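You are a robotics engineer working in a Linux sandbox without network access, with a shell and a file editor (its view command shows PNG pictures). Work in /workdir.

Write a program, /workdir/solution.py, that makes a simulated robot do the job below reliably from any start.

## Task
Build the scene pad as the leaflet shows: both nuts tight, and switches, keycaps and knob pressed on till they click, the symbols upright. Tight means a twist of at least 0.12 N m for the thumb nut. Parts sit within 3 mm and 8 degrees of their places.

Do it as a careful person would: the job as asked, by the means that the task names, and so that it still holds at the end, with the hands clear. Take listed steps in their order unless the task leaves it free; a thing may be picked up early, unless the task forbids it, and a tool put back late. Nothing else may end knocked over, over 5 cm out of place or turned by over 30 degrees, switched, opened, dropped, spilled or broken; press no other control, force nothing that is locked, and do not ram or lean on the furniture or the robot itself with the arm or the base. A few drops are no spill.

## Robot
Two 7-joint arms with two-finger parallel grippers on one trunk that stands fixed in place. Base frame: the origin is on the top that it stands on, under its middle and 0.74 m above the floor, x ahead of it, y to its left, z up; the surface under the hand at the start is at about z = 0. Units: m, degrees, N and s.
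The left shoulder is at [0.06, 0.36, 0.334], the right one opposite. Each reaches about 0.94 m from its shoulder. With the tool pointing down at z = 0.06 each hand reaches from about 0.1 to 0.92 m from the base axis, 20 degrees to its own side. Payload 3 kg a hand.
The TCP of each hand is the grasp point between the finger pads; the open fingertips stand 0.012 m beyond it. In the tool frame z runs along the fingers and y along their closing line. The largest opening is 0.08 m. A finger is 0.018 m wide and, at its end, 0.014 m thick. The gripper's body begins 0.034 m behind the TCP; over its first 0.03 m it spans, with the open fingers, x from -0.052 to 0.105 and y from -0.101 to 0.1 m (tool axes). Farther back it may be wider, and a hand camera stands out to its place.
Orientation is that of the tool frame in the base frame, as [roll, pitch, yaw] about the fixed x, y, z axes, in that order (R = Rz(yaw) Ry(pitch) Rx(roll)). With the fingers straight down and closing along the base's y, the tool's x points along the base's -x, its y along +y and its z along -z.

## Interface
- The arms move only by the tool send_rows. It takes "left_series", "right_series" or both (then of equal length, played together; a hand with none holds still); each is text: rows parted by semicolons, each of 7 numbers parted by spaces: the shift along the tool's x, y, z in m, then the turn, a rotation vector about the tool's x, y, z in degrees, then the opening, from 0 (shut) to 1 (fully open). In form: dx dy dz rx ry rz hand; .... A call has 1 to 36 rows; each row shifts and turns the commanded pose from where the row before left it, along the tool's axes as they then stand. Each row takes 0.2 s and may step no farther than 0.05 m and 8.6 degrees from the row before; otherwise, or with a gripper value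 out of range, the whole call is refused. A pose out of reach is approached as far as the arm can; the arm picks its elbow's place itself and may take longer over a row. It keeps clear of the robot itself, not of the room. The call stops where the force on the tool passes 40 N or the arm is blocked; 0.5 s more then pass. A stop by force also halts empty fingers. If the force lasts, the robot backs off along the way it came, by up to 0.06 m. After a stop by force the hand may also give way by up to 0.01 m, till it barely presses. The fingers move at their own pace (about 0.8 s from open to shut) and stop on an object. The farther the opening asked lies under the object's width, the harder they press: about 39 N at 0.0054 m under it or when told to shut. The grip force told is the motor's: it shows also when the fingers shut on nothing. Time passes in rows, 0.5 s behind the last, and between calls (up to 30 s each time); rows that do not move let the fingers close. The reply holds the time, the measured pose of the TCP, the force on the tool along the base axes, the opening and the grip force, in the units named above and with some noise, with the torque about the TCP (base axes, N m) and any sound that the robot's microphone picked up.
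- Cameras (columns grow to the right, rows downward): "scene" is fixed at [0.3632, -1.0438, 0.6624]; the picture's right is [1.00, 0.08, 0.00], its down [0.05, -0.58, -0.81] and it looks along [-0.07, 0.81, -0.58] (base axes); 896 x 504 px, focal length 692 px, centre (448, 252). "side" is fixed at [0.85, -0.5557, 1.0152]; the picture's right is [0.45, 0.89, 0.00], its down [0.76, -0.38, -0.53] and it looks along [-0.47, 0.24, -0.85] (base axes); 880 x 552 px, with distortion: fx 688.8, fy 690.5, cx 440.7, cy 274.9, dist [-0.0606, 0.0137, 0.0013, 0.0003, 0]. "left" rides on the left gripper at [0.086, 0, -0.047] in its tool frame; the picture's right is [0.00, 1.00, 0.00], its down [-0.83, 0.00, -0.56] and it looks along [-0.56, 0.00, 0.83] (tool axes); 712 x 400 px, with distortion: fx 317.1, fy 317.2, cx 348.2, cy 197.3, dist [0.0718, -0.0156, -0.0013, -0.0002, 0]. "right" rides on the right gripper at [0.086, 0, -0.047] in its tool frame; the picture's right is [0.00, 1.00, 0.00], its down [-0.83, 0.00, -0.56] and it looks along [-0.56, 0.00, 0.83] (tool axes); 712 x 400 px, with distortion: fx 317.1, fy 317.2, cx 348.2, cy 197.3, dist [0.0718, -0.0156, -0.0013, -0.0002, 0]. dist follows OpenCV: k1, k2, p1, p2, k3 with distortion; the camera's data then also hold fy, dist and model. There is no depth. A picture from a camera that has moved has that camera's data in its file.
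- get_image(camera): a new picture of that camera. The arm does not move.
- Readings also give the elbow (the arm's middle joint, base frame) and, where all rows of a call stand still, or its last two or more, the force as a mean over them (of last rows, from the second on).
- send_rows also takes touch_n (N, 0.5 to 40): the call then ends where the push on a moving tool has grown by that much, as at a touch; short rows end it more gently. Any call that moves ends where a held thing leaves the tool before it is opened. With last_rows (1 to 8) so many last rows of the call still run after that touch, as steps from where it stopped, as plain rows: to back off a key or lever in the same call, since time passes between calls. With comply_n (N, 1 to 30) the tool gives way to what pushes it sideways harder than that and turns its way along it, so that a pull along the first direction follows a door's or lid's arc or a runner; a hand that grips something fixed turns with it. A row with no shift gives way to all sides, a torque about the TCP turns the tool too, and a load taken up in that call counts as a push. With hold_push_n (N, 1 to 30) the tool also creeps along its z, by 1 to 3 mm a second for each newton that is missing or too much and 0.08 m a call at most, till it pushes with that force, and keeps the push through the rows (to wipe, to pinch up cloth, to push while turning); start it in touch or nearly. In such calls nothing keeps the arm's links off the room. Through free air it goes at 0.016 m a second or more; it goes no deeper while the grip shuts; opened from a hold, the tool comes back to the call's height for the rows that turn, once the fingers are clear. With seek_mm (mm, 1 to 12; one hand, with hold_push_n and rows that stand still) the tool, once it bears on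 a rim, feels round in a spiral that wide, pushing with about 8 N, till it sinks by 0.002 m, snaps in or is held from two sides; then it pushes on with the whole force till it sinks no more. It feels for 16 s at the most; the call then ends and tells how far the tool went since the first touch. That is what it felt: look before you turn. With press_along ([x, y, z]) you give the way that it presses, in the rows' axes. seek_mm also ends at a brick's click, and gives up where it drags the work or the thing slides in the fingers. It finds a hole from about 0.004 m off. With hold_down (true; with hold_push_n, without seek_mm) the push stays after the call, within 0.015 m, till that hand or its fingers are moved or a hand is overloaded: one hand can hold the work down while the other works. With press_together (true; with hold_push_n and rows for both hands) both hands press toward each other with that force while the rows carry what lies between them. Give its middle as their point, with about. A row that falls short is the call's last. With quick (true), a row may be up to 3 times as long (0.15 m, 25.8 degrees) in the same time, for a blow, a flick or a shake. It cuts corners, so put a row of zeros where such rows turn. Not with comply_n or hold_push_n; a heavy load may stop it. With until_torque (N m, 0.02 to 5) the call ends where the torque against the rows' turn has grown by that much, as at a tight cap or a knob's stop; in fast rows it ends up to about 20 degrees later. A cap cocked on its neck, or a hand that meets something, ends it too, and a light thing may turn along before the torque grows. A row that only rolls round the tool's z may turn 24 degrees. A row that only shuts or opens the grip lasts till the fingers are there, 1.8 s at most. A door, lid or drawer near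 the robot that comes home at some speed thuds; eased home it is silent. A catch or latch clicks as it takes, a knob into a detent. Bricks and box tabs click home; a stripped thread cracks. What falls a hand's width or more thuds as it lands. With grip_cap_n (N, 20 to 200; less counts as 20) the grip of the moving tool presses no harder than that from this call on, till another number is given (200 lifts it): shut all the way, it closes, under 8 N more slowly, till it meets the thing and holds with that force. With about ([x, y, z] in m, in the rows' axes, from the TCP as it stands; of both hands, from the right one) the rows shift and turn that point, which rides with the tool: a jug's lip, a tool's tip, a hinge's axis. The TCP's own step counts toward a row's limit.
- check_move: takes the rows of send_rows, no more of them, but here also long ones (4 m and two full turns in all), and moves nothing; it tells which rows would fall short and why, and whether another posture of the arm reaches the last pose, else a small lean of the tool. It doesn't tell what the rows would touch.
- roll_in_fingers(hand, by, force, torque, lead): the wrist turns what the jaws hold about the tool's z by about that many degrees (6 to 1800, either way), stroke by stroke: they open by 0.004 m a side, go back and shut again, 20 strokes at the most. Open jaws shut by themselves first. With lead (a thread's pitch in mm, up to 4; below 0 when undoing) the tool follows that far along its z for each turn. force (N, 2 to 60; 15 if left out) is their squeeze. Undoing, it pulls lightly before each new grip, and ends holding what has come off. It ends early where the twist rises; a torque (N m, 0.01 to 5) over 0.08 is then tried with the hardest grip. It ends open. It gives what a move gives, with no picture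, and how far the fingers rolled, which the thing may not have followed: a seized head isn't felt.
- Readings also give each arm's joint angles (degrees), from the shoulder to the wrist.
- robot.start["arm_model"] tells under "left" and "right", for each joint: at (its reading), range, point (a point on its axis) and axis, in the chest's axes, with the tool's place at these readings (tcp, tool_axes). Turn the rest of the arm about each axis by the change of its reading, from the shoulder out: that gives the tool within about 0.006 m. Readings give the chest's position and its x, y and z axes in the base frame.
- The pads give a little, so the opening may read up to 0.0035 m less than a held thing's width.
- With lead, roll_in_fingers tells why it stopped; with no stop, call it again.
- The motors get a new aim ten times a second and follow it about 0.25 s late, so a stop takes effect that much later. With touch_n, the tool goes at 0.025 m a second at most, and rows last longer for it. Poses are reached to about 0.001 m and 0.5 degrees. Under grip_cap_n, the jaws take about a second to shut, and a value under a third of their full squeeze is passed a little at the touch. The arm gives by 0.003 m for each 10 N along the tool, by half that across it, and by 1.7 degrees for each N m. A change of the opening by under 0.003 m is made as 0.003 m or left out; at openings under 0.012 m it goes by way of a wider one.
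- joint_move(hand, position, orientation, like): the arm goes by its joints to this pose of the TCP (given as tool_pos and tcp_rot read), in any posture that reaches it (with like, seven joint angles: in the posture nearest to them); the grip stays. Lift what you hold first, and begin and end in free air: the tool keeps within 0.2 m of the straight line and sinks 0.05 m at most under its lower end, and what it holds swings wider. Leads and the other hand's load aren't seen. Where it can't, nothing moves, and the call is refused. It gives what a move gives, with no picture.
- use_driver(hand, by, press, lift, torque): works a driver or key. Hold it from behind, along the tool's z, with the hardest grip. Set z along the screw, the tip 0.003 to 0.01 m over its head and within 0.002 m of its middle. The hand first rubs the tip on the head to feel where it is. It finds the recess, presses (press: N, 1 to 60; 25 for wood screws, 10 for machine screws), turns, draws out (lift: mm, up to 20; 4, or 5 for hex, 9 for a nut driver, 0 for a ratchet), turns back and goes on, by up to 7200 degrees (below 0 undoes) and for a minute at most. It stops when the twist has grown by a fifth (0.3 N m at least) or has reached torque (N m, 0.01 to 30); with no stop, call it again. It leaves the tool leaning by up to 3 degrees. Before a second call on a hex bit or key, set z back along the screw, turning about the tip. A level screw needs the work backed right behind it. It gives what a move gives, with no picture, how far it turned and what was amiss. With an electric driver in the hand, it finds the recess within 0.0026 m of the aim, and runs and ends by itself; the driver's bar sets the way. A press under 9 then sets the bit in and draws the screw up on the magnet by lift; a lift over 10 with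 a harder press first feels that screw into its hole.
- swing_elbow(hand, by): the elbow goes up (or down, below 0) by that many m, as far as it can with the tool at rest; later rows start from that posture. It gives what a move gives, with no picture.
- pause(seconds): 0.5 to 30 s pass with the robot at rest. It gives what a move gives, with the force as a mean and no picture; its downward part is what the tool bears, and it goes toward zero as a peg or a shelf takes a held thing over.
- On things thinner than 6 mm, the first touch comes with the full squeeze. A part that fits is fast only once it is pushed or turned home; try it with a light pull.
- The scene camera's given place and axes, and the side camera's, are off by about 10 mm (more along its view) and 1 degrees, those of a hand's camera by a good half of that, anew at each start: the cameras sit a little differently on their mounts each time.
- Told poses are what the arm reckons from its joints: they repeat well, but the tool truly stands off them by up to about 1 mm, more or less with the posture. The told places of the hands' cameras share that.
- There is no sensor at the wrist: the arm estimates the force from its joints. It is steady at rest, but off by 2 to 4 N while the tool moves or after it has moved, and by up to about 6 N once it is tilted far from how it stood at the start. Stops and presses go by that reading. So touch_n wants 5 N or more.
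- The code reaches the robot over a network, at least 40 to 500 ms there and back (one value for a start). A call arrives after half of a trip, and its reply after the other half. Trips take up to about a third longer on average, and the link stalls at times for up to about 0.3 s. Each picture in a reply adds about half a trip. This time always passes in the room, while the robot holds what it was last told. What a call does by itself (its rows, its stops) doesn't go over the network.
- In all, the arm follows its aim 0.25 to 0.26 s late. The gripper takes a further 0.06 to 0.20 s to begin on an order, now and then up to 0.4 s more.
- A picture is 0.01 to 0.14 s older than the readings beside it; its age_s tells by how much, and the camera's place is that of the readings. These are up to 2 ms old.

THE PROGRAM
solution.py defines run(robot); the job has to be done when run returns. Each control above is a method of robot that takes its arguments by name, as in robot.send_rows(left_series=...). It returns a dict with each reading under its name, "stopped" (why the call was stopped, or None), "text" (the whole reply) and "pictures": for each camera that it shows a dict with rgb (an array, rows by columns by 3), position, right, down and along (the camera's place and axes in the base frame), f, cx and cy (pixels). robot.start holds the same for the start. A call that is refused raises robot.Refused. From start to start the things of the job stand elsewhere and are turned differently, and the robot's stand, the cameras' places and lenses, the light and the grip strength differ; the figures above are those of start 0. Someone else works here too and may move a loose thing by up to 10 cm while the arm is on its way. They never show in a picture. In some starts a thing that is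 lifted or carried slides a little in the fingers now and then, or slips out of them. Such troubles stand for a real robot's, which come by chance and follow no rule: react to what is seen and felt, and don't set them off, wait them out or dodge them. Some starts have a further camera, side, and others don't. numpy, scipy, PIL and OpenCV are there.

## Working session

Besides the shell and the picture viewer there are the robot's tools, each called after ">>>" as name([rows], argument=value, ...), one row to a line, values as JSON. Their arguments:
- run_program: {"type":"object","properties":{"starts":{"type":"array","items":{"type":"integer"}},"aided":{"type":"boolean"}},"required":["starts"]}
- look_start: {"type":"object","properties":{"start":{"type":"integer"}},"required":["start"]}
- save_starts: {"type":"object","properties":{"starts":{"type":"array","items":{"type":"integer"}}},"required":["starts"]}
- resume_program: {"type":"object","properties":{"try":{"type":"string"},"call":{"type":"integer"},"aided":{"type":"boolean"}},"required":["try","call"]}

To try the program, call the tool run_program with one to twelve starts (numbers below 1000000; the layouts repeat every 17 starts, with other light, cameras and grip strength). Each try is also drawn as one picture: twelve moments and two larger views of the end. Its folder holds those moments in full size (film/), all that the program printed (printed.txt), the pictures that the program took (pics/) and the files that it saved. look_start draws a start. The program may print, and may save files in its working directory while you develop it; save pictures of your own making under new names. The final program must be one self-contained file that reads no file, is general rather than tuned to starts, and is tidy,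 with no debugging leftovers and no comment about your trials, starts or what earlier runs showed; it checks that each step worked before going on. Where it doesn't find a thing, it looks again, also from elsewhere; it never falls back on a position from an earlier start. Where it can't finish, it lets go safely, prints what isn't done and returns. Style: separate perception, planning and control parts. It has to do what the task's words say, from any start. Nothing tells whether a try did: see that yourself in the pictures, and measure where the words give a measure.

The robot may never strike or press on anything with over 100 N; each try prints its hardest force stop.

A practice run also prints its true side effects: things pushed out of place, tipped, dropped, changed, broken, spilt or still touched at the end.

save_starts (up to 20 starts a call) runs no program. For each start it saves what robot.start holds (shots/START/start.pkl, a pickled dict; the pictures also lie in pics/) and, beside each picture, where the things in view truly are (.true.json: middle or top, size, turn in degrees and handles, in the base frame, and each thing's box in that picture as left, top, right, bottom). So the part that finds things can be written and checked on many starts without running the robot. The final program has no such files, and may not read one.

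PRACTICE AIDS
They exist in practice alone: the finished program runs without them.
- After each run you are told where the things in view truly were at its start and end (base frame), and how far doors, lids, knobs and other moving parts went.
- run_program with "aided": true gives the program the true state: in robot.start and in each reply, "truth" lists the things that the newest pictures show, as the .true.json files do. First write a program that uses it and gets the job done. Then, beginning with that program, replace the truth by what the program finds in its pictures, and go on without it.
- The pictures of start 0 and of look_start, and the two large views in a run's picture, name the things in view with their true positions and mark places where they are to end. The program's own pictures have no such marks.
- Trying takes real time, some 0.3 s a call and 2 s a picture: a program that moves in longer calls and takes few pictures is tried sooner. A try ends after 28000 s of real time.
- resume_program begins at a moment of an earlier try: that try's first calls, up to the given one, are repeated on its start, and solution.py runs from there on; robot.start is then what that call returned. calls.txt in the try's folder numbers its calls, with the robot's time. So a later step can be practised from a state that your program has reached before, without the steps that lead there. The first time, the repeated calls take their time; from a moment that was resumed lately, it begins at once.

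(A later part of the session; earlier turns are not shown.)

```bash
cd /workdir; cat src/c_spot.py src/c_watch.py
```

```text
# ------------------------------------------------------------------------------------------------------
# Finding things without knowing where they are
# ------------------------------------------------------------------------------------------------------

def ramp(values, low, high):
    return np.clip((values - low) / (high - low), 0, 1).astype(np.float32)


def colour_maps(view):
    light, red, yellow = np.moveaxis(view.tints, -1, 0)
    brightest = cv2.dilate(light, np.ones((9, 9)))
    busy = cv2.blur(brightest - cv2.erode(light, np.ones((9, 9))), (15, 15))
    return {"orange": ramp(red, 0.2, 0.45) * ramp(yellow, 0.3, 0.6),
            "green": ramp(-red, 0.1, 0.3),
            "dark": ramp(-light, 0.25, 0.55) * ramp(np.abs(red), 0.35, 0.2),
            "print": ramp(cv2.blur(brightest, (15, 15)), 0.02, 0.15) * ramp(busy, 0.2, 0.45)}


def patch(length, width, x=0.0, y=0.0, z=0.0, rim=None):
    """Points that fill a level rectangle, or only its rim; in mm."""
    points = np.stack(np.meshgrid(np.linspace(-0.5, 0.5, 41) * length, np.linspace(-0.5, 0.5, 21) * width, 0), -1)
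    points = points.reshape(-1, 3)
    if rim:
        points = points[(np.abs(points[:, :2]) >= np.array([length, width]) / 2 - rim).any(1)]
    return (points + [x, y, z]) * MM


def sheet_stencil(colour, height):
    return [(colour, 1, patch(152, 52, z=height)), (colour, -1, patch(184, 80, z=height, rim=5))]


# Stencils: the colour to look for, whether it speaks for or against the thing, and where.
BASE_STENCIL = [("dark", 1, patch(170, 70, y=1, z=8, rim=6)), ("orange", 0.4, patch(150, 1, y=-34.4, z=8)),
                ("dark", -1, patch(198, 98, z=8, rim=4)), ("orange", -2, patch(150, 50, y=5, z=12))]
LEAFLET_STENCIL = (
    [("print", 0.25, patch(400, 20, y=share * LEAFLET_LEAN / MM, z=share * LEAFLET_HEIGHT / MM))
     for share in (0.1, 0.35, 0.6, 0.85)]
    + [("print", -0.4, patch(400, 20, y=-40))]
    + [("print", -0.2, patch(20, 20, x, 0.35 * LEAFLET_LEAN / MM, 0.35 * LEAFLET_HEIGHT / MM)) for x in (-245, 245)])


def ground(middle, half, cell):
    """A square grid of points on the table."""
    steps = np.arange(-half, half, cell)
    return np.stack(np.meshgrid(steps + middle[0], steps + middle[1], 0), -1)[:, :, 0]


def best_match(views, stencil, middle, half, cell, yaws):
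    """The level pose within the square at which the stencil suits the views best, and its score (about 1)."""
    grid, maps = ground(middle, half, cell), [colour_maps(view) for view in views]
    layers = []
    for colour, _, points in stencil:
        spots = grid + [0, 0, points[0, 2]]
        seen = sum(view.plan(np.ones(view.hidden.shape, np.float32), spots) for view in views)
        layers.append(sum(view.plan(own[colour], spots) for view, own in zip(views, maps)) / np.maximum(seen, 1))
    reach = int(max(norm(points[:, :2], axis=1).max() for _, _, points in stencil) / cell) + 1
    winner, best_score = None, -np.inf
    for yaw in yaws:
        score = 0
        for layer, (_, weight, points) in zip(layers, stencil):
            kernel = np.zeros((2 * reach + 1,) * 2, np.float32)
            columns, rows = np.round(apply(turn("z", yaw), points)[:, :2] / cell).astype(int).T + reach
            np.add.at(kernel, (rows, columns), weight / len(points))
            score = score + cv2.filter2D(layer, -1, kernel, borderType=cv2.BORDER_CONSTANT)
        if score.max() > best_score:
            winner, best_score = level(*grid[np.unravel_index(score.argmax(), score.shape)], yaw), score.max()
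    return winner, best_score


def stripe_redness(views, base):
    stripe = apply(base, patch(150, 5, y=-34.4, z=8.7))[None]
    return max(view.plan(view.tints[..., 1], stripe).mean() for view in views)


def find_leaflet_and_base(views):
    """Their poses from views of the whole table; None for one that isn't seen."""
    leaflet, score = best_match(views, LEAFLET_STENCIL, (0.3, 0), 0.7, 0.012, range(0, 360, 5))
    if score < 0.6:
        return None, None
    leaflet = settle(leaflet_edges, views, leaflet, (0.02, 0.02, 0.2 * MM, 0.01, 0.01, 4), (14, 10, 7, 5, 4)).pose
    views, sightings = [view.without(leaflet_corners(leaflet)) for view in views], []
    for view in views:
        rough, _ = best_match([view], BASE_STENCIL, (0.25, 0), 0.5, 4 * MM, range(0, 360, 5))
        sightings += [settle(base_edges, [view], rough @ turn("z", yaw), (0.01, 0.01, 0.2 * MM, 0.01, 0.01, 4), (4, 3, 2, 1.5))
                      for yaw in (0, 180)]
    base = max(sightings, key=lambda sighting: sighting.support * sighting.count)
    front = max((base.pose, base.pose @ turn("z", 180)), key=partial(stripe_redness, views))
    return leaflet, front if base.support > 0.5 and stripe_redness(views, front) > 0.15 else None


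def camera_fix_and_base(views, guess):
    """The correction of the camera's told pose, and the base's pose, on which all the views agree; or None."""
    fit = adjust(base_edges, views, lambda view, x: inv(view.told @ twist(x[:6])) @ guess @ twist(x[6:]),
                 [6 * MM] * 3 + [0.6] * 3 + [0.01, 0.01, MM, 0.1, 0.1, 3], (30, 25, 20, 15, 10, 8, 5, 3, 2, 2))
    if len(views) >= 4 and fit.support > 0.6:
        return twist(fit.values[:6]), guess @ twist(fit.values[6:])


Blob = namedtuple("Blob", "place name distance")
HUES = {"minus": -56, "plus": -113, "play": 164, "record": 30, "pause": 80}


def name_by_colour(tints):
    """What a small thing seems to be, from the tints of a patch that covers it."""
    light, red, _ = np.sort(tints, 0).T
    _, *colour = tints[np.argsort(-norm(tints[:, 1:], axis=1))[:40]].mean(0)
    hue, depth = np.degrees(np.arctan2(colour[1], colour[0])), norm(colour)
    darkest, lightest = light[:30].mean(), light[-15:].mean()
    if depth > 0.38:
        name = min(HUES, key=lambda name: abs(wrap(HUES[name] - hue)))
        return "nut" if name == "pause" and (hue < 77 or depth < 0.88) else name
    if red[-6:].mean() > 0.17:
        return "switch"
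    if darkest < -0.72 and lightest > 0.08:
        return "stop"
    return "knob" if depth < 0.15 and darkest < -0.15 else None


def blobs(view):
    """The small things that stand alone on the table in this view."""
    eye, cell = place_of(view.camera), 2 * MM
    grid = ground(eye, min(1.6 * eye[2], 0.4), cell) + [0, 0, 8 * MM]
    tints = view.plan(cv2.GaussianBlur(view.tints, (0, 0), max(0.5, 0.4 * cell * view.lens[0, 0] / eye[2])), grid)
    shown = view.plan(np.ones(view.hidden.shape, np.uint8), grid)
    table = cv2.medianBlur(np.clip(128 + 100 * tints, 0, 255).astype(np.uint8), 31) / np.float32(100) - 1.275
    tints = (tints - table) * shown[..., None]
    fine, coarse = (cv2.GaussianBlur(view.tints[..., 0], (0, 0), blur) for blur in (0.7, 2))
    detail = view.plan(cv2.GaussianBlur(np.abs(fine - coarse), (0, 0), 1.5), grid)
    detail = np.maximum(detail - 1.5 * np.median(detail[shown >= shown.max()]), 0)
    energy = cv2.GaussianBlur(norm(tints * np.float32([0.6, 1, 0.7]), axis=2), (0, 0), 1.0)
    lumps = cv2.GaussianBlur(np.minimum(energy + 4 * detail, 0.35), (0, 0), 2.8)
    peaks = (lumps == cv2.dilate(lumps, np.ones((11, 11)))) & (lumps > 0.14) & (norm(table[..., 1:], axis=2) < 0.15)
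    peaks &= cv2.erode(shown, np.ones((13, 13)), borderValue=0) > 0
    spokes = np.arange(5, 15)[:, None, None] * circle(2, count=24)[:, :2] / MM
    found = []
    for row, column in zip(*np.nonzero(peaks)):
        alone = view.sample(spokes + [column, row], energy).min(0).max() < 0.75 * min(lumps[row, column], 0.2)
        right, down = np.round(np.clip(3 * (grid[row, column] - eye)[:2] / eye[2], -2, 2)).astype(int)
        name = name_by_colour(tints[max(row + down - 6, 0):row + down + 7, max(column + right - 6, 0):column + right + 7].reshape(-1, 3))
        if alone and name:
            found.append(Blob(grid[row, column] * [1, 1, 0], name, norm(grid[row, column] - eye)))
    return found


def steps_across(shape, view, pose, offsets, width):
    """The colour steps across the shape's visible edges (offsets x edges x 3) as it is shifted, and their hues."""
    middle = apply(pose, (0, 0, 8 * MM))
    slides = (view.project(middle + offsets) - view.project(middle)).reshape(-1, 1, 2)
    edges = shape(place_of(inv(pose) @ view.camera))
    shown, pixels, normals = in_picture(view, moved(inv(view.camera) @ pose, edges))
    if shown.sum() < 8:
        return np.zeros((*offsets.shape[:-1], 1, 3)), SHINY[None]
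    steps = np.subtract(*(view.sample(pixels + slides + way * normals, view.smooth) for way in (-width, width)))
    return steps.reshape(*offsets.shape[:-1], -1, 3), edges.hue[shown]


def sweep(shape, view, guess, reach, yaws):
    """Poses within the level reach of the guess at which the shape lies best on edges: one for each yaw, best first."""
    offsets, found = ground((0, 0), reach, MM).reshape(-1, 3), []
    for pose in guess @ turn("z", np.array(yaws)):
        scores = np.tanh(contrast(*steps_across(shape, view, pose, offsets, 1.5)) / 25).mean(1)
        found.append((scores.max(), frame(offsets[scores.argmax()]) @ pose))
    return [pose for _, pose in sorted(found, key=lambda item: -item[0])]


def faint_fit(shape, view, guess, reach):
    """The pose, within the level reach of the guess, of a thing that mirrors what is round it.

    Its edges are faint and of any colour, so the steps are averaged along them and count by how far they stand
    out from the steps beside them.
    """
    offsets = ground((0, 0), reach + 2 * MM, 0.4 * MM)
    steps = uniform_filter1d(steps_across(shape, view, guess, offsets, 0.9)[0], 6, axis=2)
    sizes = norm(steps - gaussian_filter(steps, (3, 3, 0, 0)), axis=-1)
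    scores = (sizes / (gaussian_filter(sizes, (4, 4, 0)) + 3)).mean(-1)
    scores = (scores - np.median(scores)) * (np.abs(offsets).max(-1) <= reach)
    peak = norm(offsets - offsets.reshape(-1, 3)[scores.argmax()], axis=-1) < 0.6 * MM
    weights = np.maximum(scores[peak] - 0.6 * scores.max(), 1e-9)
    return Sighting(frame(np.average(offsets[peak], 0, weights)) @ guess, scores.max(), sizes.shape[-1])


def recognise(kind, view, guess, spreads):
    """The pose of a part near the guess, whatever is behind it."""
    return faint_fit(knob_edges, view, guess, 3 * spreads[0]) if kind is KNOB else settle(kind.marks, [view], guess, spreads)


def locate(kind, view, guess, reach=5 * MM, yaws=(-8, 0, 8)):
    """The pose of a part that the view shows within a few millimetres and degrees of the guess."""
    if kind.name in SHEET_COLOURS:
        return settle(kind.edges, [view], guess, (6 * MM, 6 * MM, 5 * MM, 4, 4, 4), (16, 12, 8, 5, 3, 2, 1.5))
    guess = level(*place_of(guess)[:2], 0, yaw_of(guess))
    if kind is KNOB:
        return faint_fit(kind.edges, view, guess, reach)
    starts = sweep(kind.edges, view, guess, reach, [0] if kind is NUT else yaws)[:3]
    pose, support, count = best(settle(kind.edges, [view], start, ON_TABLE, (3, 2, 1.5)) for start in starts)
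    support = np.sqrt(support * settle(kind.marks, [view], pose, ON_TABLE, (2, 1.5)).support)
    return Sighting(frame(place_of(pose), guess[:3, :3]) if kind is NUT else pose, support, count)


def discover(kind, view, rough):
    """The pose of a part whose place is roughly known, but not how it is turned."""
    if kind.name not in SHEET_COLOURS:
        return locate(kind, view, rough, 15 * MM, np.arange(0, 360 / kind.turns, 10))
    starts = [raised(rough, height) @ turn("z", yaw) for yaw in (0, 180) for height in (0, 0.016)]
    return locate(kind, view, best(locate(kind, view, start) for start in starts).pose)


PAD_BOX = np.array([176, 76, 16]) * MM
LOOK_ALIKES = {"nut": ["pause"], "pause": ["nut"], "knob": ["stop"], "stop": ["knob"], "switch": ["record"],
               "record": ["switch"]}


class Bench:
    """What is known about the table: the pad, the leaflet, the loose parts and the ground not yet searched."""

    def __init__(self, leaflet, pad):
        self.leaflet, self.pad = leaflet, pad
        self.mounted = []
        self.sheets = {"board": None, "plate": None}        # those that lie loose, with their poses once seen
        self.rest = None                                    # where the plate lay on its rails
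        self.blobs = []
        self.suspect = None                                 # where something went missing
        self.search_anew()

    def search_anew(self):
        cells = ground((0, 0), 0.52, 0.04).reshape(-1, 3)
        cells = apply(self.pad, cells[(np.abs(cells[:, 1]) < 0.34) & (np.abs(cells[:, :2]) > (0.12, 0.07)).any(1)])
        x, y, _ = apply(inv(self.leaflet), cells).T
        self.unseen = cells[(np.abs(x) > LEAFLET_WIDTH / 2 + 0.03) | (y < -0.03)] * [1, 1, 0]

    def note(self, view):
        """Replaces what was known by what the view shows, as far as it shows it well."""
        eye = place_of(view.camera)
        self.note_sheets(view)
        view = view.without(box_corners(self.pad, PAD_BOX), box_corners(self.pad, (0.155, 0.05, 0.04)))
        for pose in self.sheets.values():
            if pose is not None:
                view.hide(box_corners(pose, (*SHEET, PLATE_THICK), 2 * MM))

        def shown(places):
            around = np.reshape(places, (-1, 1, 3)) + square(36, z=8)
            near = (np.abs(around - eye)[..., :2] < min(1.5 * eye[2], 0.33)).all((1, 2))
            return near & view.plan(np.ones(view.hidden.shape, np.uint8), around).all(1)

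        fresh = blobs(view)
        kept = []
        for old in self.blobs:
            twins = [k for k, new in enumerate(fresh) if norm(new.place - old.place) < 0.018]
            if twins and fresh[twins[0]].distance > 1.3 * old.distance:
                fresh[twins[0]] = old
            elif not twins and not shown(old.place)[0]:
                kept.append(old)
        self.blobs = kept + fresh
        if len(self.unseen):
            self.unseen = self.unseen[~shown(self.unseen)]

    def note_sheets(self, view):
        eye = place_of(view.camera)
        for name in self.sheets:
            if eye[2] > 0.2:
                stencil = sheet_stencil(SHEET_COLOURS[name], 10)
                pose, score = best_match([view], stencil, eye, min(1.6 * eye[2], 0.7), 5 * MM, range(0, 180, 6))
                if score > 0.75:
                    self.sheets[name] = raised(pose, 8 * MM)

    def leads(self, kind, unlikely=False):
        """Rough poses at which such a part may lie, the likeliest first."""
        if kind.name in SHEET_COLOURS:
            return [pose for pose in [self.sheets.get(kind.name)] if pose is not None]
        names = [kind.name] + LOOK_ALIKES.get(kind.name, [])
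        names += [name for name in SMALL_KINDS if unlikely and name not in names]
        nearest_first = sorted(self.blobs, key=lambda blob: norm(blob.place - place_of(self.pad)))
        return [frame(blob.place) for name in names for blob in nearest_first if blob.name == name]

    def neighbours(self, part):
        """Kinds and rough poses of the small parts that lie close to this one, the nearest first."""
        others = [(SMALL_KINDS[blob.name], frame(blob.place)) for blob in self.blobs]
        return sorted((pair for pair in others if 0.015 < apart(pair[1], part) < 0.13), key=lambda pair: apart(pair[1], part))

    def next_to_search(self):
        """The unseen place nearest to the suspect one, or else to the pad; it then counts as searched."""
        middle = place_of(self.pad) if self.suspect is None else self.suspect
        place = self.unseen[norm(self.unseen - middle, axis=1).argmin()]
        self.unseen = self.unseen[norm(self.unseen - place, axis=1) > 0.06]
        return place

    def taken(self, kind, pose):
        self.blobs = [blob for blob in self.blobs if apart(frame(blob.place), pose) > 0.015]
        self.sheets.pop(kind.name, None)
        self.suspect = None
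        if kind is PLATE and self.rest is None and pose[2, 3] > 8 * MM:
            self.rest = pose

    def laid_down(self, kind, pose):
        if kind.name in SHEET_COLOURS:
            self.sheets[kind.name] = pose
        else:
            self.blobs.append(Blob(place_of(pose) * [1, 1, 0], kind.name, 0.2))

    def dropped(self, kind, place):
        """A part fell near this place: the search starts there."""
        if kind.name in SHEET_COLOURS:
            self.sheets[kind.name] = None
        self.search_anew()
        self.suspect = place * [1, 1, 0]

    def clutter(self, but=None):
        """Balls that stand for what lies on the table, without the part at the given pose."""
        balls = [(*blob.place[:2], 0.006, 0.0125) for blob in self.blobs
                 if but is None or norm(blob.place[:2] - but[:2, 3]) > 0.015]
        balls += [(*apply(self.pad, (*pin, 0.031)), 0.006) for pin in STUDS + [SHAFT] * bool(self.mounted)]
        balls += [(*apply(self.pad @ seat.pose, (0, 0, seat.kind.size[2] - 0.007)), 0.0105) for seat in self.mounted[2:]]
        slabs = [(self.pad, PAD_BOX, 0.003)] + [(self.pad, SHEET, PLATE_Z - 0.01)] * (len(self.mounted) >= 2)
        slabs += [(pose, SHEET, 0.0) for pose in self.sheets.values()
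                  if pose is not None and (but is None or apart(pose, but) > 0.03)]
        for pose, size, height in slabs:
            places = np.meshgrid(*(np.linspace(-0.5, 0.5, count) * (side - 0.018) for side, count in zip(size, (12, 4))))
            balls += [(*apply(pose, (x, y, height)), 0.01) for x, y in zip(*map(np.ravel, places))]
        rest, ahead = (self.sheets.get("plate"), 0.14) if self.rest is None else (self.rest, 0.04)
        if rest is not None:                                # its rails may lie to either side till the plate is seen closely
            balls += [(*apply(rest, (x, y, 0))[:2], 0.006, 0.007) for x in (-0.045, 0.045) for y in np.arange(-0.135, ahead, 0.01)]
        return np.array(balls)

    @property
    def top(self):
        """The edges and the stencil of the pad as far as it is built."""
        if len(self.mounted) >= 2:
            return partial(built_edges, self.mounted), sheet_stencil("orange", PLATE_Z / MM)
        if self.mounted:
            return covered_base_edges, sheet_stencil("green", DECK_Z / MM)
        return base_edges, BASE_STENCIL

    def track_pad(self, views, wide=False):
        """Measures the pad anew, since it slides easily. Tells whether it was found."""
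        edges, stencil = self.top
        guess = level(*place_of(self.pad), yaw_of(self.pad))
        if wide:
            yaws = yaw_of(guess) + np.arange(-60, 61, 4)
            guess = best_match(views, stencil, place_of(guess), 0.25, 3 * MM, yaws)[0]
        for reaches, needed in (((5, 3, 2, 1.5), 0.7), ((20, 15, 10, 7, 5, 3, 2, 1.5), 0.5)):
            sighting = settle(edges, views, guess, (4 * MM, 4 * MM, 1.5 * MM, 0.3, 0.3, 3), reaches)
            if sighting.support > needed and sighting.count > 24:
                self.pad = sighting.pose
                return True
        return False
```

```bash
cd /workdir; cat src/f_grasp.py src/g_hand.py
```

```text
# ------------------------------------------------------------------------------------------------------
# Where to look from, and how to take and set down a part
# ------------------------------------------------------------------------------------------------------

MOUNT = frame((0.086, 0, -0.047), Rotation.from_euler("xyz", (-34.2, 0, 90), degrees=True).as_matrix())
TIPS_TO_TOOL = DOWN @ shift(z=-FINGERTIP)
EASY = 90                                                   # a plan that costs less needs no alternative
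HOVER = 0.085                                               # height of the TCP over a place of work


def finger_corners(gap):
    """Corners of the two fingers in the tool frame."""
    profile = ((0, FINGERTIP), (0.0145, FINGERTIP), (0.028, -0.03), (0, -0.035))
    return [np.array([(x, way * (gap / 2 + y), z) for x in (-0.0095, 0.0095) for y, z in profile]) for way in (1, -1)]


def looking(point, yaw, lean, distance):
    """The tool pose from which the camera sees the point in its middle, leaning from the vertical toward the yaw."""
    camera = level(*point, yaw) @ DOWN @ turn("y", 34.2 - lean) @ frame(rotation=MOUNT[:3, :3]) @ shift(z=-distance)
    return camera @ inv(MOUNT)


def hovering(kind, tool):
    """The pose, back along the fingers, at which the hand travels to and from a place of work."""
    height = HOVER + 0.01 * (kind is BOARD or kind is PLATE) + 0.08 * max(0.0, -tool[2, 0])
    return backed(tool, height - tool[2, 3])


def tips_of(tool):
    return apply(tool, (0, 0, FINGERTIP))


def lowest_point(tool):
    """Height of the fingertips, or of the hand's body if that is lower."""
    balls = np.r_[HAND_BALLS[:-FINGER_BALLS], [(x, 0, FINGERTIP, 0) for x in (-0.009, 0.009)]]
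    return (apply(tool, balls[:, :3])[:, 2] - balls[:, 3]).min()


def opening_for(kind):
    return min(FULL_OPENING, kind.width + 0.012)


def load_of(kind, held):
    """Balls for a part that has this pose in the tool frame; small parts vanish between the fingers."""
    if kind.name not in SHEET_COLOURS:
        return NO_LOAD
    places = [(x, y, 0) for x in np.linspace(-0.07, 0.07, 8) for y in (-0.019, 0.019)]
    return np.c_[apply(held, places), np.full(len(places), 0.014)]


def fingers_clear(tool, opening, clutter):
    """Whether the open fingers can come straight down to this pose."""
    tips = tool @ shift(z=FINGERTIP)
    x, y, z = apply(inv(level(*place_of(tips), yaw_of(tips))), clutter[:, :3]).T
    lean = 0.016 * tool[2, 0] / tool[2, 2]
    along = np.maximum(np.abs(x - lean / 2) - 0.009 - abs(lean) / 2, 0)
    gaps = np.hypot(along, np.maximum(np.abs(y) - opening / 2 - 0.016, 0))
    return bool(((gaps > clutter[:, 3]) | (z + clutter[:, 3] < lowest_point(tool) - tips[2, 3] - 0.3 * MM)
                 | (z - clutter[:, 3] > 0.03)).all())


# Ways to get at a part in a corner, with their risks: how the hand leans, how far the fingers reach past the
# part's middle (mm), and how askew they close on a square part.
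TILTS = {0: 0, -12: 4, 15: 4, -22: 9, 30: 8, -33: 16, 43: 14, 50: 20, 55: 30, 58: 45}
BITES = {9: 0, 5: 3, 2: 9, -0.5: 20, -2.5: 35, -4: 55}
SKEWS = {0: 0, -11: 8, 11: 8, -22: 22, 22: 22}


def leaning_grips(kind):
    """Pairs of a risk and a grip, the surest first."""
    if kind.name in SHEET_COLOURS:
        return [(risk + yaw / 9, raised(grip, 0.009 * abs(np.sin(np.radians(tilt)))) @ turn("z", yaw) @ turn("y", tilt) @ TIPS_TO_TOOL)
                for tilt, risk in TILTS.items() for grip in kind.grips for yaw in ((0, 90) if kind is BOARD else (0,))]
    grips, round_part = [], kind.turns == 12
    for tilt, bite, skew in itertools.product(TILTS, BITES, (0, 15) if round_part else SKEWS):
        tool = turn("y", tilt) @ TIPS_TO_TOOL
        tool = raised(tool, 0.7 * MM - lowest_point(tool))
        angle = np.radians(abs(tilt)) + 1e-6
        ahead = min(0.009 * np.cos(angle), (kind.waist - tips_of(tool)[2]) / np.tan(angle))
        short = ahead - bite * MM
        risk = TILTS[tilt] + BITES[bite] + (0 if round_part else SKEWS[skew])
        if (bite > 0 or not round_part) and short + 0.009 * np.cos(angle) > -2 * MM:
            grips += [(risk, turn("z", yaw_of(grip) + skew) @ shift(np.copysign(1, tilt) * short) @ tool) for grip in kind.grips]
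    return sorted(grips, key=lambda pair: pair[0])


# How to move a part: the arm, the tool's pose on the part, and the part's pose at its goal.
Plan = namedtuple("Plan", "cost arm grip goal")


class Planner:
    def __init__(self, room, bench):
        self.room, self.bench = room, bench
        self.failed = []                                    # arms, with the poses at which they couldn't take a part

    def outlook(self, arms, point, distance):
        """The arm and posture that see the point most easily, from farther off if need be; or None."""
        self.room.clutter = self.bench.clutter()
        options = []
        for farther, (rank, arm) in itertools.product((0, 0.04, 0.08, 0.14), enumerate(arms)):
            for yaw, lean in itertools.product(range(0, 360, 45), (5, 18, 34.2, 48)):
                q, cost = self.room.posture(arm, looking(point, yaw, lean, distance + farther))
                if q is not None and self._sees(arm, q, point):
                    options.append((cost + 25 * rank + 0.4 * abs(lean - 30) + 600 * farther, arm, q))
            if options and min(option[0] for option in options) < 30 + 1000 * farther + 25 * rank:
                break
        return min(options, key=lambda option: option[0])[1:] if options else None

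    def _sees(self, arm, q, point):
        line = np.linspace(place_of(arm.chain.tool(q) @ MOUNT), point, 20)
        on_leaflet = ((line @ self.room.leaflet[:, :3].T + self.room.leaflet[:, 3]).max(1) < 0.01).any()
        return not on_leaflet and ball_gaps(np.c_[line, np.zeros(20)][None], self.room.in_the_way(arm, q))[0] > 0.012

    def calibration_postures(self, arm):
        """Over the base: one posture with the hand rolled all round, and two off to the sides."""
        self.room.clutter = None

        def over(x, height):
            options = [self.room.posture(arm, self.bench.pad @ level(x, 0, height, yaw) @ DOWN) for yaw in range(0, 360, 45)]
            return min(options, key=lambda option: option[1])[0]

        middle = over(0, 0.13)
        rolled = [] if middle is None else [np.r_[middle[:6], roll] for roll in (85, 0, -85, -170)]
        postures = rolled + [q for q in (over(-0.06, 0.19), over(0.06, 0.19)) if q is not None]
        return [q for q in postures if self.room.clearance(arm, q)[0] > 0]

    def easiest(self, arm, tools):
        return min(tools, key=lambda tool: self._reach(arm, None, tool))

    def _reach(self, arm, kind, tool, load=NO_LOAD):
        return self.room.posture(arm, hovering(kind, tool), tool, load)[1]

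    def _hopeless(self, arm, tool):
        """Whether the arm has failed at a pose much like this one, and with no less room."""
        return any(other is arm and apart(pose, tool) < 0.025 and norm(untwist(inv(pose) @ tool)[3:]) < 13
                   and self.room.hand_room(tool) < self.room.hand_room(pose) + 1.5 * MM for other, pose in self.failed)

    def _takes(self, arms, kind, part, grips):
        """Plans, as yet without a goal, for the first few of the grips (with their risks) that can be made."""
        self.room.clutter = self.bench.clutter(but=part)
        obstacles = np.concatenate([self.room.clutter, MAST_BALLS] + [arm.chain.foot for arm in arms])
        plans = []
        for risk, grip in grips:
            tool = part @ grip
            if len(plans) < 24 and self.room.hand_room(tool) > 0 and fingers_clear(tool, opening_for(kind), obstacles):
                tried = [Plan(self._reach(arm, kind, tool) + 12 * rank + risk, arm, grip, None)
                         for rank, arm in enumerate(arms) if not self._hopeless(arm, tool)]
                plans += [plan for plan in tried if np.isfinite(plan.cost)]
        return sorted(plans, key=lambda plan: plan.cost)

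    def _deliveries(self, kind, takes, goals, fits, weight=1):
        known, plans = {}, []
        for take, goal in itertools.product(takes, goals):
            tool = goal @ take.grip
            key = (take.arm.side, *np.round(tool[:3].ravel(), 3))
            if key not in known:
                known[key] = self._reach(take.arm, kind, tool, load_of(kind, inv(take.grip))) if fits(tool) else np.inf
            plans.append(take._replace(cost=take.cost + weight * known[key], goal=goal))
        return sorted((plan for plan in plans if np.isfinite(plan.cost)), key=lambda plan: plan.cost)

    def to_seat(self, arms, part, seat):
        """Plans that take the part straight to its seat, with the goal in the pad's frame."""
        kind, pad = seat.kind, self.bench.pad
        takes = self._takes(arms, kind, part, [(0, grip @ TIPS_TO_TOOL) for grip in kind.grips])
        self.room.clutter = None
        goals = [pad @ seat.pose @ turn("z", 360 * k / kind.turns) for k in range(kind.turns)]
        between_rows = kind.name not in ("board", "plate", "nut")
        plans = self._deliveries(kind, takes, goals, lambda tool: not between_rows or abs(tool[:3, 1] @ pad[:3, 1]) > 0.99, 2)
        return [plan._replace(goal=inv(pad) @ plan.goal) for plan in plans]

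    def at_seat(self, arms, seat):
        """The easiest way to take hold of a part that stands in its seat."""
        self.room.clutter = None
        grips = [seat.kind.grips[0] @ turn("z", yaw) @ TIPS_TO_TOOL for yaw in (0, 180)]
        plans = [Plan(self._reach(arm, seat.kind, self.bench.pad @ seat.pose @ grip) + 12 * rank, arm, grip, seat.pose)
                 for (rank, arm), grip in itertools.product(enumerate(arms), grips)]
        return min(plans, key=lambda plan: plan.cost)

    def free_spots(self, kind, but=None):
        """Poses for the part on bare table near the pad, where both arms reach it easily; the best first."""
        pad, sheet = self.bench.pad, kind.name in SHEET_COLOURS
        places = apply(pad, ground((0, 0), 0.3, 0.02).reshape(-1, 3) * [1, 0.7, 1]) * [1, 1, 0]
        spots = np.array([level(*place, yaw_of(pad) + yaw) for place in places for yaw in range(0, 180 if sheet else 1, 30)])

        def room(balls):
            local = (balls[:, :2] - spots[:, None, :2, 3]) @ spots[:, :2, :2]
            return (norm(np.maximum(np.abs(local) - kind.size[:2] / 2, 0), axis=2) - balls[:, 3]).min(1, initial=1.0)

        leaflet = np.array(beads(*leaflet_corners(self.bench.leaflet)[[0, 3]], 0.04, 20))
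        free = room(np.r_[self.bench.clutter(but), leaflet]) - 4 * MM
        known = room(np.c_[self.bench.unseen, np.full(len(self.bench.unseen), 0.02)]) > 0
        places = spots[:, :3, 3]
        reaches = cdist(places[:, :2], [SHOULDER[:2], SHOULDER[:2] * (1, -1)])
        strain = np.abs(reaches - np.clip(reaches, 0.36, 0.66)).sum(1) + np.maximum(0, 0.25 - norm(places, axis=1))
        merit = 4 * np.minimum(free, 0.035) - strain - 0.15 * norm(places - place_of(pad), axis=1) + 0.1 * known
        usable = (free > 6 * MM) & (apply(inv(self.bench.leaflet), places)[:, 1] < 0)
        return spots[usable][np.argsort(-merit[usable])[:8]]

    def aside(self, kind, takes, part=None, lie=np.eye(4)):
        """Plans that bring a part, taken in one of these ways, to a free spot and leave it lying so."""
        self.room.clutter = self.bench.clutter(but=part)
        for spot in self.free_spots(kind, part) if takes else []:
            goals = [spot @ turn("z", yaw) @ lie for yaw in range(0, 360, 180 if kind.name in SHEET_COLOURS else 90)]
            plans = self._deliveries(kind, takes, goals, lambda tool: fingers_clear(tool, opening_for(kind), self.room.clutter))
            if plans:
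                return plans
        return []

    def out_of_corner(self, arms, kind, part):
        """Plans that move a part which is hard to get at to a free spot, with the hand leaning if need be."""
        takes = self._takes(arms, kind, part, leaning_grips(kind))
        return next(filter(None, (self.aside(kind, takes[k:k + 4], part) for k in range(0, len(takes), 4))), [])


# ======================================================================================================
# Control
# ======================================================================================================

class Setback(Exception):
    """Something didn't work this time; the job looks again and goes on from what it sees."""


class NoWay(Setback):
    """An arm can't get to where it is wanted."""


class Dropped(Setback):
    """A part slipped out of the fingers."""

    def __init__(self, kind, place):
        super().__init__(f"the {kind.name} slipped out of the fingers")
        self.kind, self.place = kind, place


class Link:
    """The calls to the robot, its newest readings and the clicks that it has heard."""

    def __init__(self, robot):
        self.robot, self.readings, self.clicks = robot, robot.start, 0

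    def call(self, name, **arguments):
        try:
            reply = getattr(self.robot, name)(**arguments)
        except self.robot.Refused as refusal:
            raise NoWay(f"the robot refused an order ({refusal})") from refusal
        if "time_s" in reply:
            self.readings = reply
        self.clicks += any(sound in str(reply.get("heard", "")) for sound in ("snap", "click"))
        return reply


STILL = np.zeros(6)
STIFFNESS = np.array([6500, 6500, 3300])                    # N a metre, of the arm with the tool pointing down


def steps_between(start, end, stride):
    gap = untwist(inv(start) @ end)
    count = max(1, int(np.ceil(max(norm(gap[:3]) / stride, norm(gap[3:]) / 8) - 1e-6)))
    poses = [blend(start, end, k / count) for k in range(count + 1)]
    return [untwist(inv(a) @ b) for a, b in zip(poses, poses[1:])]


class Arm:
    """One arm with its gripper and camera. Its poses are those that follow from the camera's told place."""

    def __init__(self, link, side):
        self.link, self.side = link, side
        self.chain = Chain(side, link.readings["arm_model"][side]["range"])
        self.mount = MOUNT                                  # of the camera, as it is told
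        self.camera_fix = self.reading_fix = np.eye(4)
        self.aim, self.opening = self.pose, FULL_OPENING
        self.kind = self.held = None                        # what the fingers hold, and its pose in the tool frame
        self.held_gap, self.held_well = 0.0, True
        self.idle_force = np.zeros(3)
        self.table_z = 0.0                                  # as the fingertips last felt it

    def read(self, name):
        return np.array(self.link.readings[f"{self.side}_{name}"], float)

    @property
    def q(self):
        return self.read("joint angles")

    @property
    def gap(self):
        return float(self.read("finger_gap"))

    @property
    def told_pose(self):
        return frame(self.read("tool_pos"), Rotation.from_euler("xyz", self.read("tcp_rot"), degrees=True).as_matrix())

    @property
    def pose(self):
        return self.reading_fix @ self.told_pose

    @property
    def load(self):
        return NO_LOAD if self.kind is None else load_of(self.kind, self.held)

    def look(self):
        view = View(self.link.call("get_image", camera=self.side)["pictures"][self.side], self.camera_fix)
        view.tool = view.told @ inv(self.mount)
        self.reading_fix = view.tool @ inv(self.told_pose)
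        for finger in finger_corners(self.gap):
            view.hide(apply(view.tool, finger))
        return view

    def rows(self, steps):
        rows = (" ".join(f"{value:.6f}" for value in (*step, self.opening / FULL_OPENING)) for step in steps)
        return {f"{self.side}_series": "; ".join(rows)}

    def can_reach(self, *poses):
        """Asks the robot whether the tool would get to these poses, one after the other."""
        steps = [untwist(inv(a) @ b) for a, b in zip((self.aim, *poses), poses)]
        return "fall short" not in self.link.robot.check_move(**self.rows(steps))["text"]

    def play(self, steps, **options):
        """Runs the steps as rows. Tells whether they ran to their end; if not, the aim is where the tool got."""
        for first in range(0, len(steps), 36):
            batch = steps[first:first + 36]
            reply = self.link.call("send_rows", **self.rows(batch), **options)
            ran = not reply["stopped"] and "out of reach" not in reply["text"]
            self.aim = reduce(np.matmul, map(twist, batch), self.aim) if ran else self.pose
            self.check_hold()
            if not ran:
                return False
        return True

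    def check_hold(self):
        """Notices when the fingers close further on what they hold, and raises if they shut on nothing."""
        if self.kind and self.gap < self.held_gap - 1.5 * MM:
            self.link.call("pause", seconds=0.6)
            self.held_gap = self.gap
            if self.gap < 1.5 * MM:
                kind, self.kind = self.kind, None
                raise Dropped(kind, place_of(self.pose))

    def move(self, target, stride=0.04):
        if not self.play(steps_between(self.aim, target, stride) + [STILL]):
            if norm(place_of(self.pose) - place_of(target)) > 6 * MM:
                raise NoWay(f"the {self.side} hand was stopped on its way")

    def rise(self, height, stride=0.04):
        self.move(raised(self.aim, height), stride)

    def steer(self, target, tolerance=0.25 * MM, lever=0.03):
        """Comes down on the target again and again, till the joints' friction leaves the fingertips on it."""
        for attempt in range(6):
            miss = untwist(inv(self.pose) @ target)
            astray = norm((tips_of(target) - tips_of(self.pose))[:2]) + lever * np.radians(abs(miss[5]))
            if astray < tolerance * (1 + 0.15 * attempt) and abs(miss[2]) < 1.5 * MM and norm(miss[3:5]) < 0.9:
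                return
            aim = self.aim @ twist(miss * (0.7 if attempt else 1.0))
            above = raised(aim, 4 * MM)
            if not self.play(steps_between(self.aim, above, 0.02) + [STILL] + steps_between(above, aim, 2 * MM) + [STILL]):
                raise NoWay(f"the {self.side} hand was stopped while lining up")

    def touch(self, height, lift=raised):
        """Sinks slowly till the TCP is at that height or something bears it, and tells whether something does.

        The force is only an estimate, so a touch counts when the next try gets no farther.
        """
        start, self.idle_force = self.aim, self.read("force")
        for _ in range(8):
            before = self.pose[2, 3]
            ran = self.play(steps_between(self.aim, lift(self.aim, min(0.0, height - before)), 1.2 * MM) + [STILL], touch_n=5)
            if ran and self.pose[2, 3] < height + 1.5 * MM:
                return False
            if ran and self.pose[2, 3] > self.aim[2, 3] + 3.5 * MM:    # the robot keeps off itself there
                self.aim = self.pose
                break
            borne = lift(start, self.pose[2, 3] - start[2, 3])
            if ran:
                self.move(borne)
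            self.aim = borne
            if before - self.pose[2, 3] < 0.5 * MM:
                break
        return True

    def press(self, force, depth):
        """After a touch, pushes down till it clicks or the force or the depth is reached, and lets up again.

        The hand gives way to the side as it goes, since the arm's spring would otherwise push aslant.
        """
        start, top, clicks = self.aim, self.pose[2, 3], self.link.clicks
        for _ in range(30):
            excess = self.read("force") - self.idle_force - (0, 0, force)
            if excess[2] > -1.5 or top - self.pose[2, 3] > depth or self.link.clicks > clicks:
                break
            step = np.clip(excess / STIFFNESS, np.array([-0.7, -0.7, -1.3]) * MM, np.array([0.7, 0.7, -0.5]) * MM)
            if not self.play(steps_between(self.aim, frame(step) @ self.aim, 2 * MM) + [STILL] * 2):
                break
        self.move(raised(start, self.pose[2, 3] - start[2, 3]), 4 * MM)

    def grip(self, opening):
        self.opening = opening
        self.play([STILL], grip_cap_n=40)

    def screw(self, degrees, pitch, torque):
        """Turns what is between the fingers, stroke by stroke. Tells how far, and why it stopped early if it did."""
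        reply = self.link.call("roll_in_fingers", hand=self.side, by=degrees, lead=pitch / MM, torque=torque, force=40)
        self.aim, self.opening = self.pose, self.gap
        return float(reply["fingers rolled"]), reply["stopped"] or ""

    def swing(self, q):
        """Goes by the joints to a posture, in shorter legs if need be; tells whether the robot took the orders."""
        target, start = self.chain.tool(q), self.q
        angles = Rotation.from_matrix(target[:3, :3]).as_euler("xyz", degrees=True)
        try:
            reply = self.link.call("joint_move", hand=self.side, position=place_of(target).tolist(),
                                   orientation=angles.tolist(), like=np.asarray(q, float).tolist())
        except NoWay:
            return np.abs(q - start).max() > 40 and self.swing((start + q) / 2) and self.swing(q)
        if reply["stopped"]:
            self.aim = self.pose
            self.check_hold()
            raise Setback(f"the {self.side} arm was stopped on its way")
        self.aim = self.reading_fix @ target
        self.check_hold()
        return True

    def travel(self, room, goal, dice):
        """Goes to a posture along a free route; a part is carried low and gently where that can be done."""
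        way = room.straight_way(self, goal, self.load) if self.kind else None
        if way and self.play([untwist(inv(a) @ b) for a, b in zip(way, way[1:])] + [STILL]):
            if np.abs(goal - self.q).max() < 25 or self.swing(goal):
                return
        for _ in range(3):
            start = self.q
            if np.abs(goal - start).max() < 1:
                return
            for route in itertools.islice(room.routes(self, goal, self.load, dice), 8):
                way = [start] + route
                if all(self.swing(q) for a, b in zip(way, way[1:]) for q in legs(self.chain, a, b)):
                    return
                if np.abs(self.q - start).max() > 1:
                    break
        raise NoWay(f"the {self.side} arm found no way")
```

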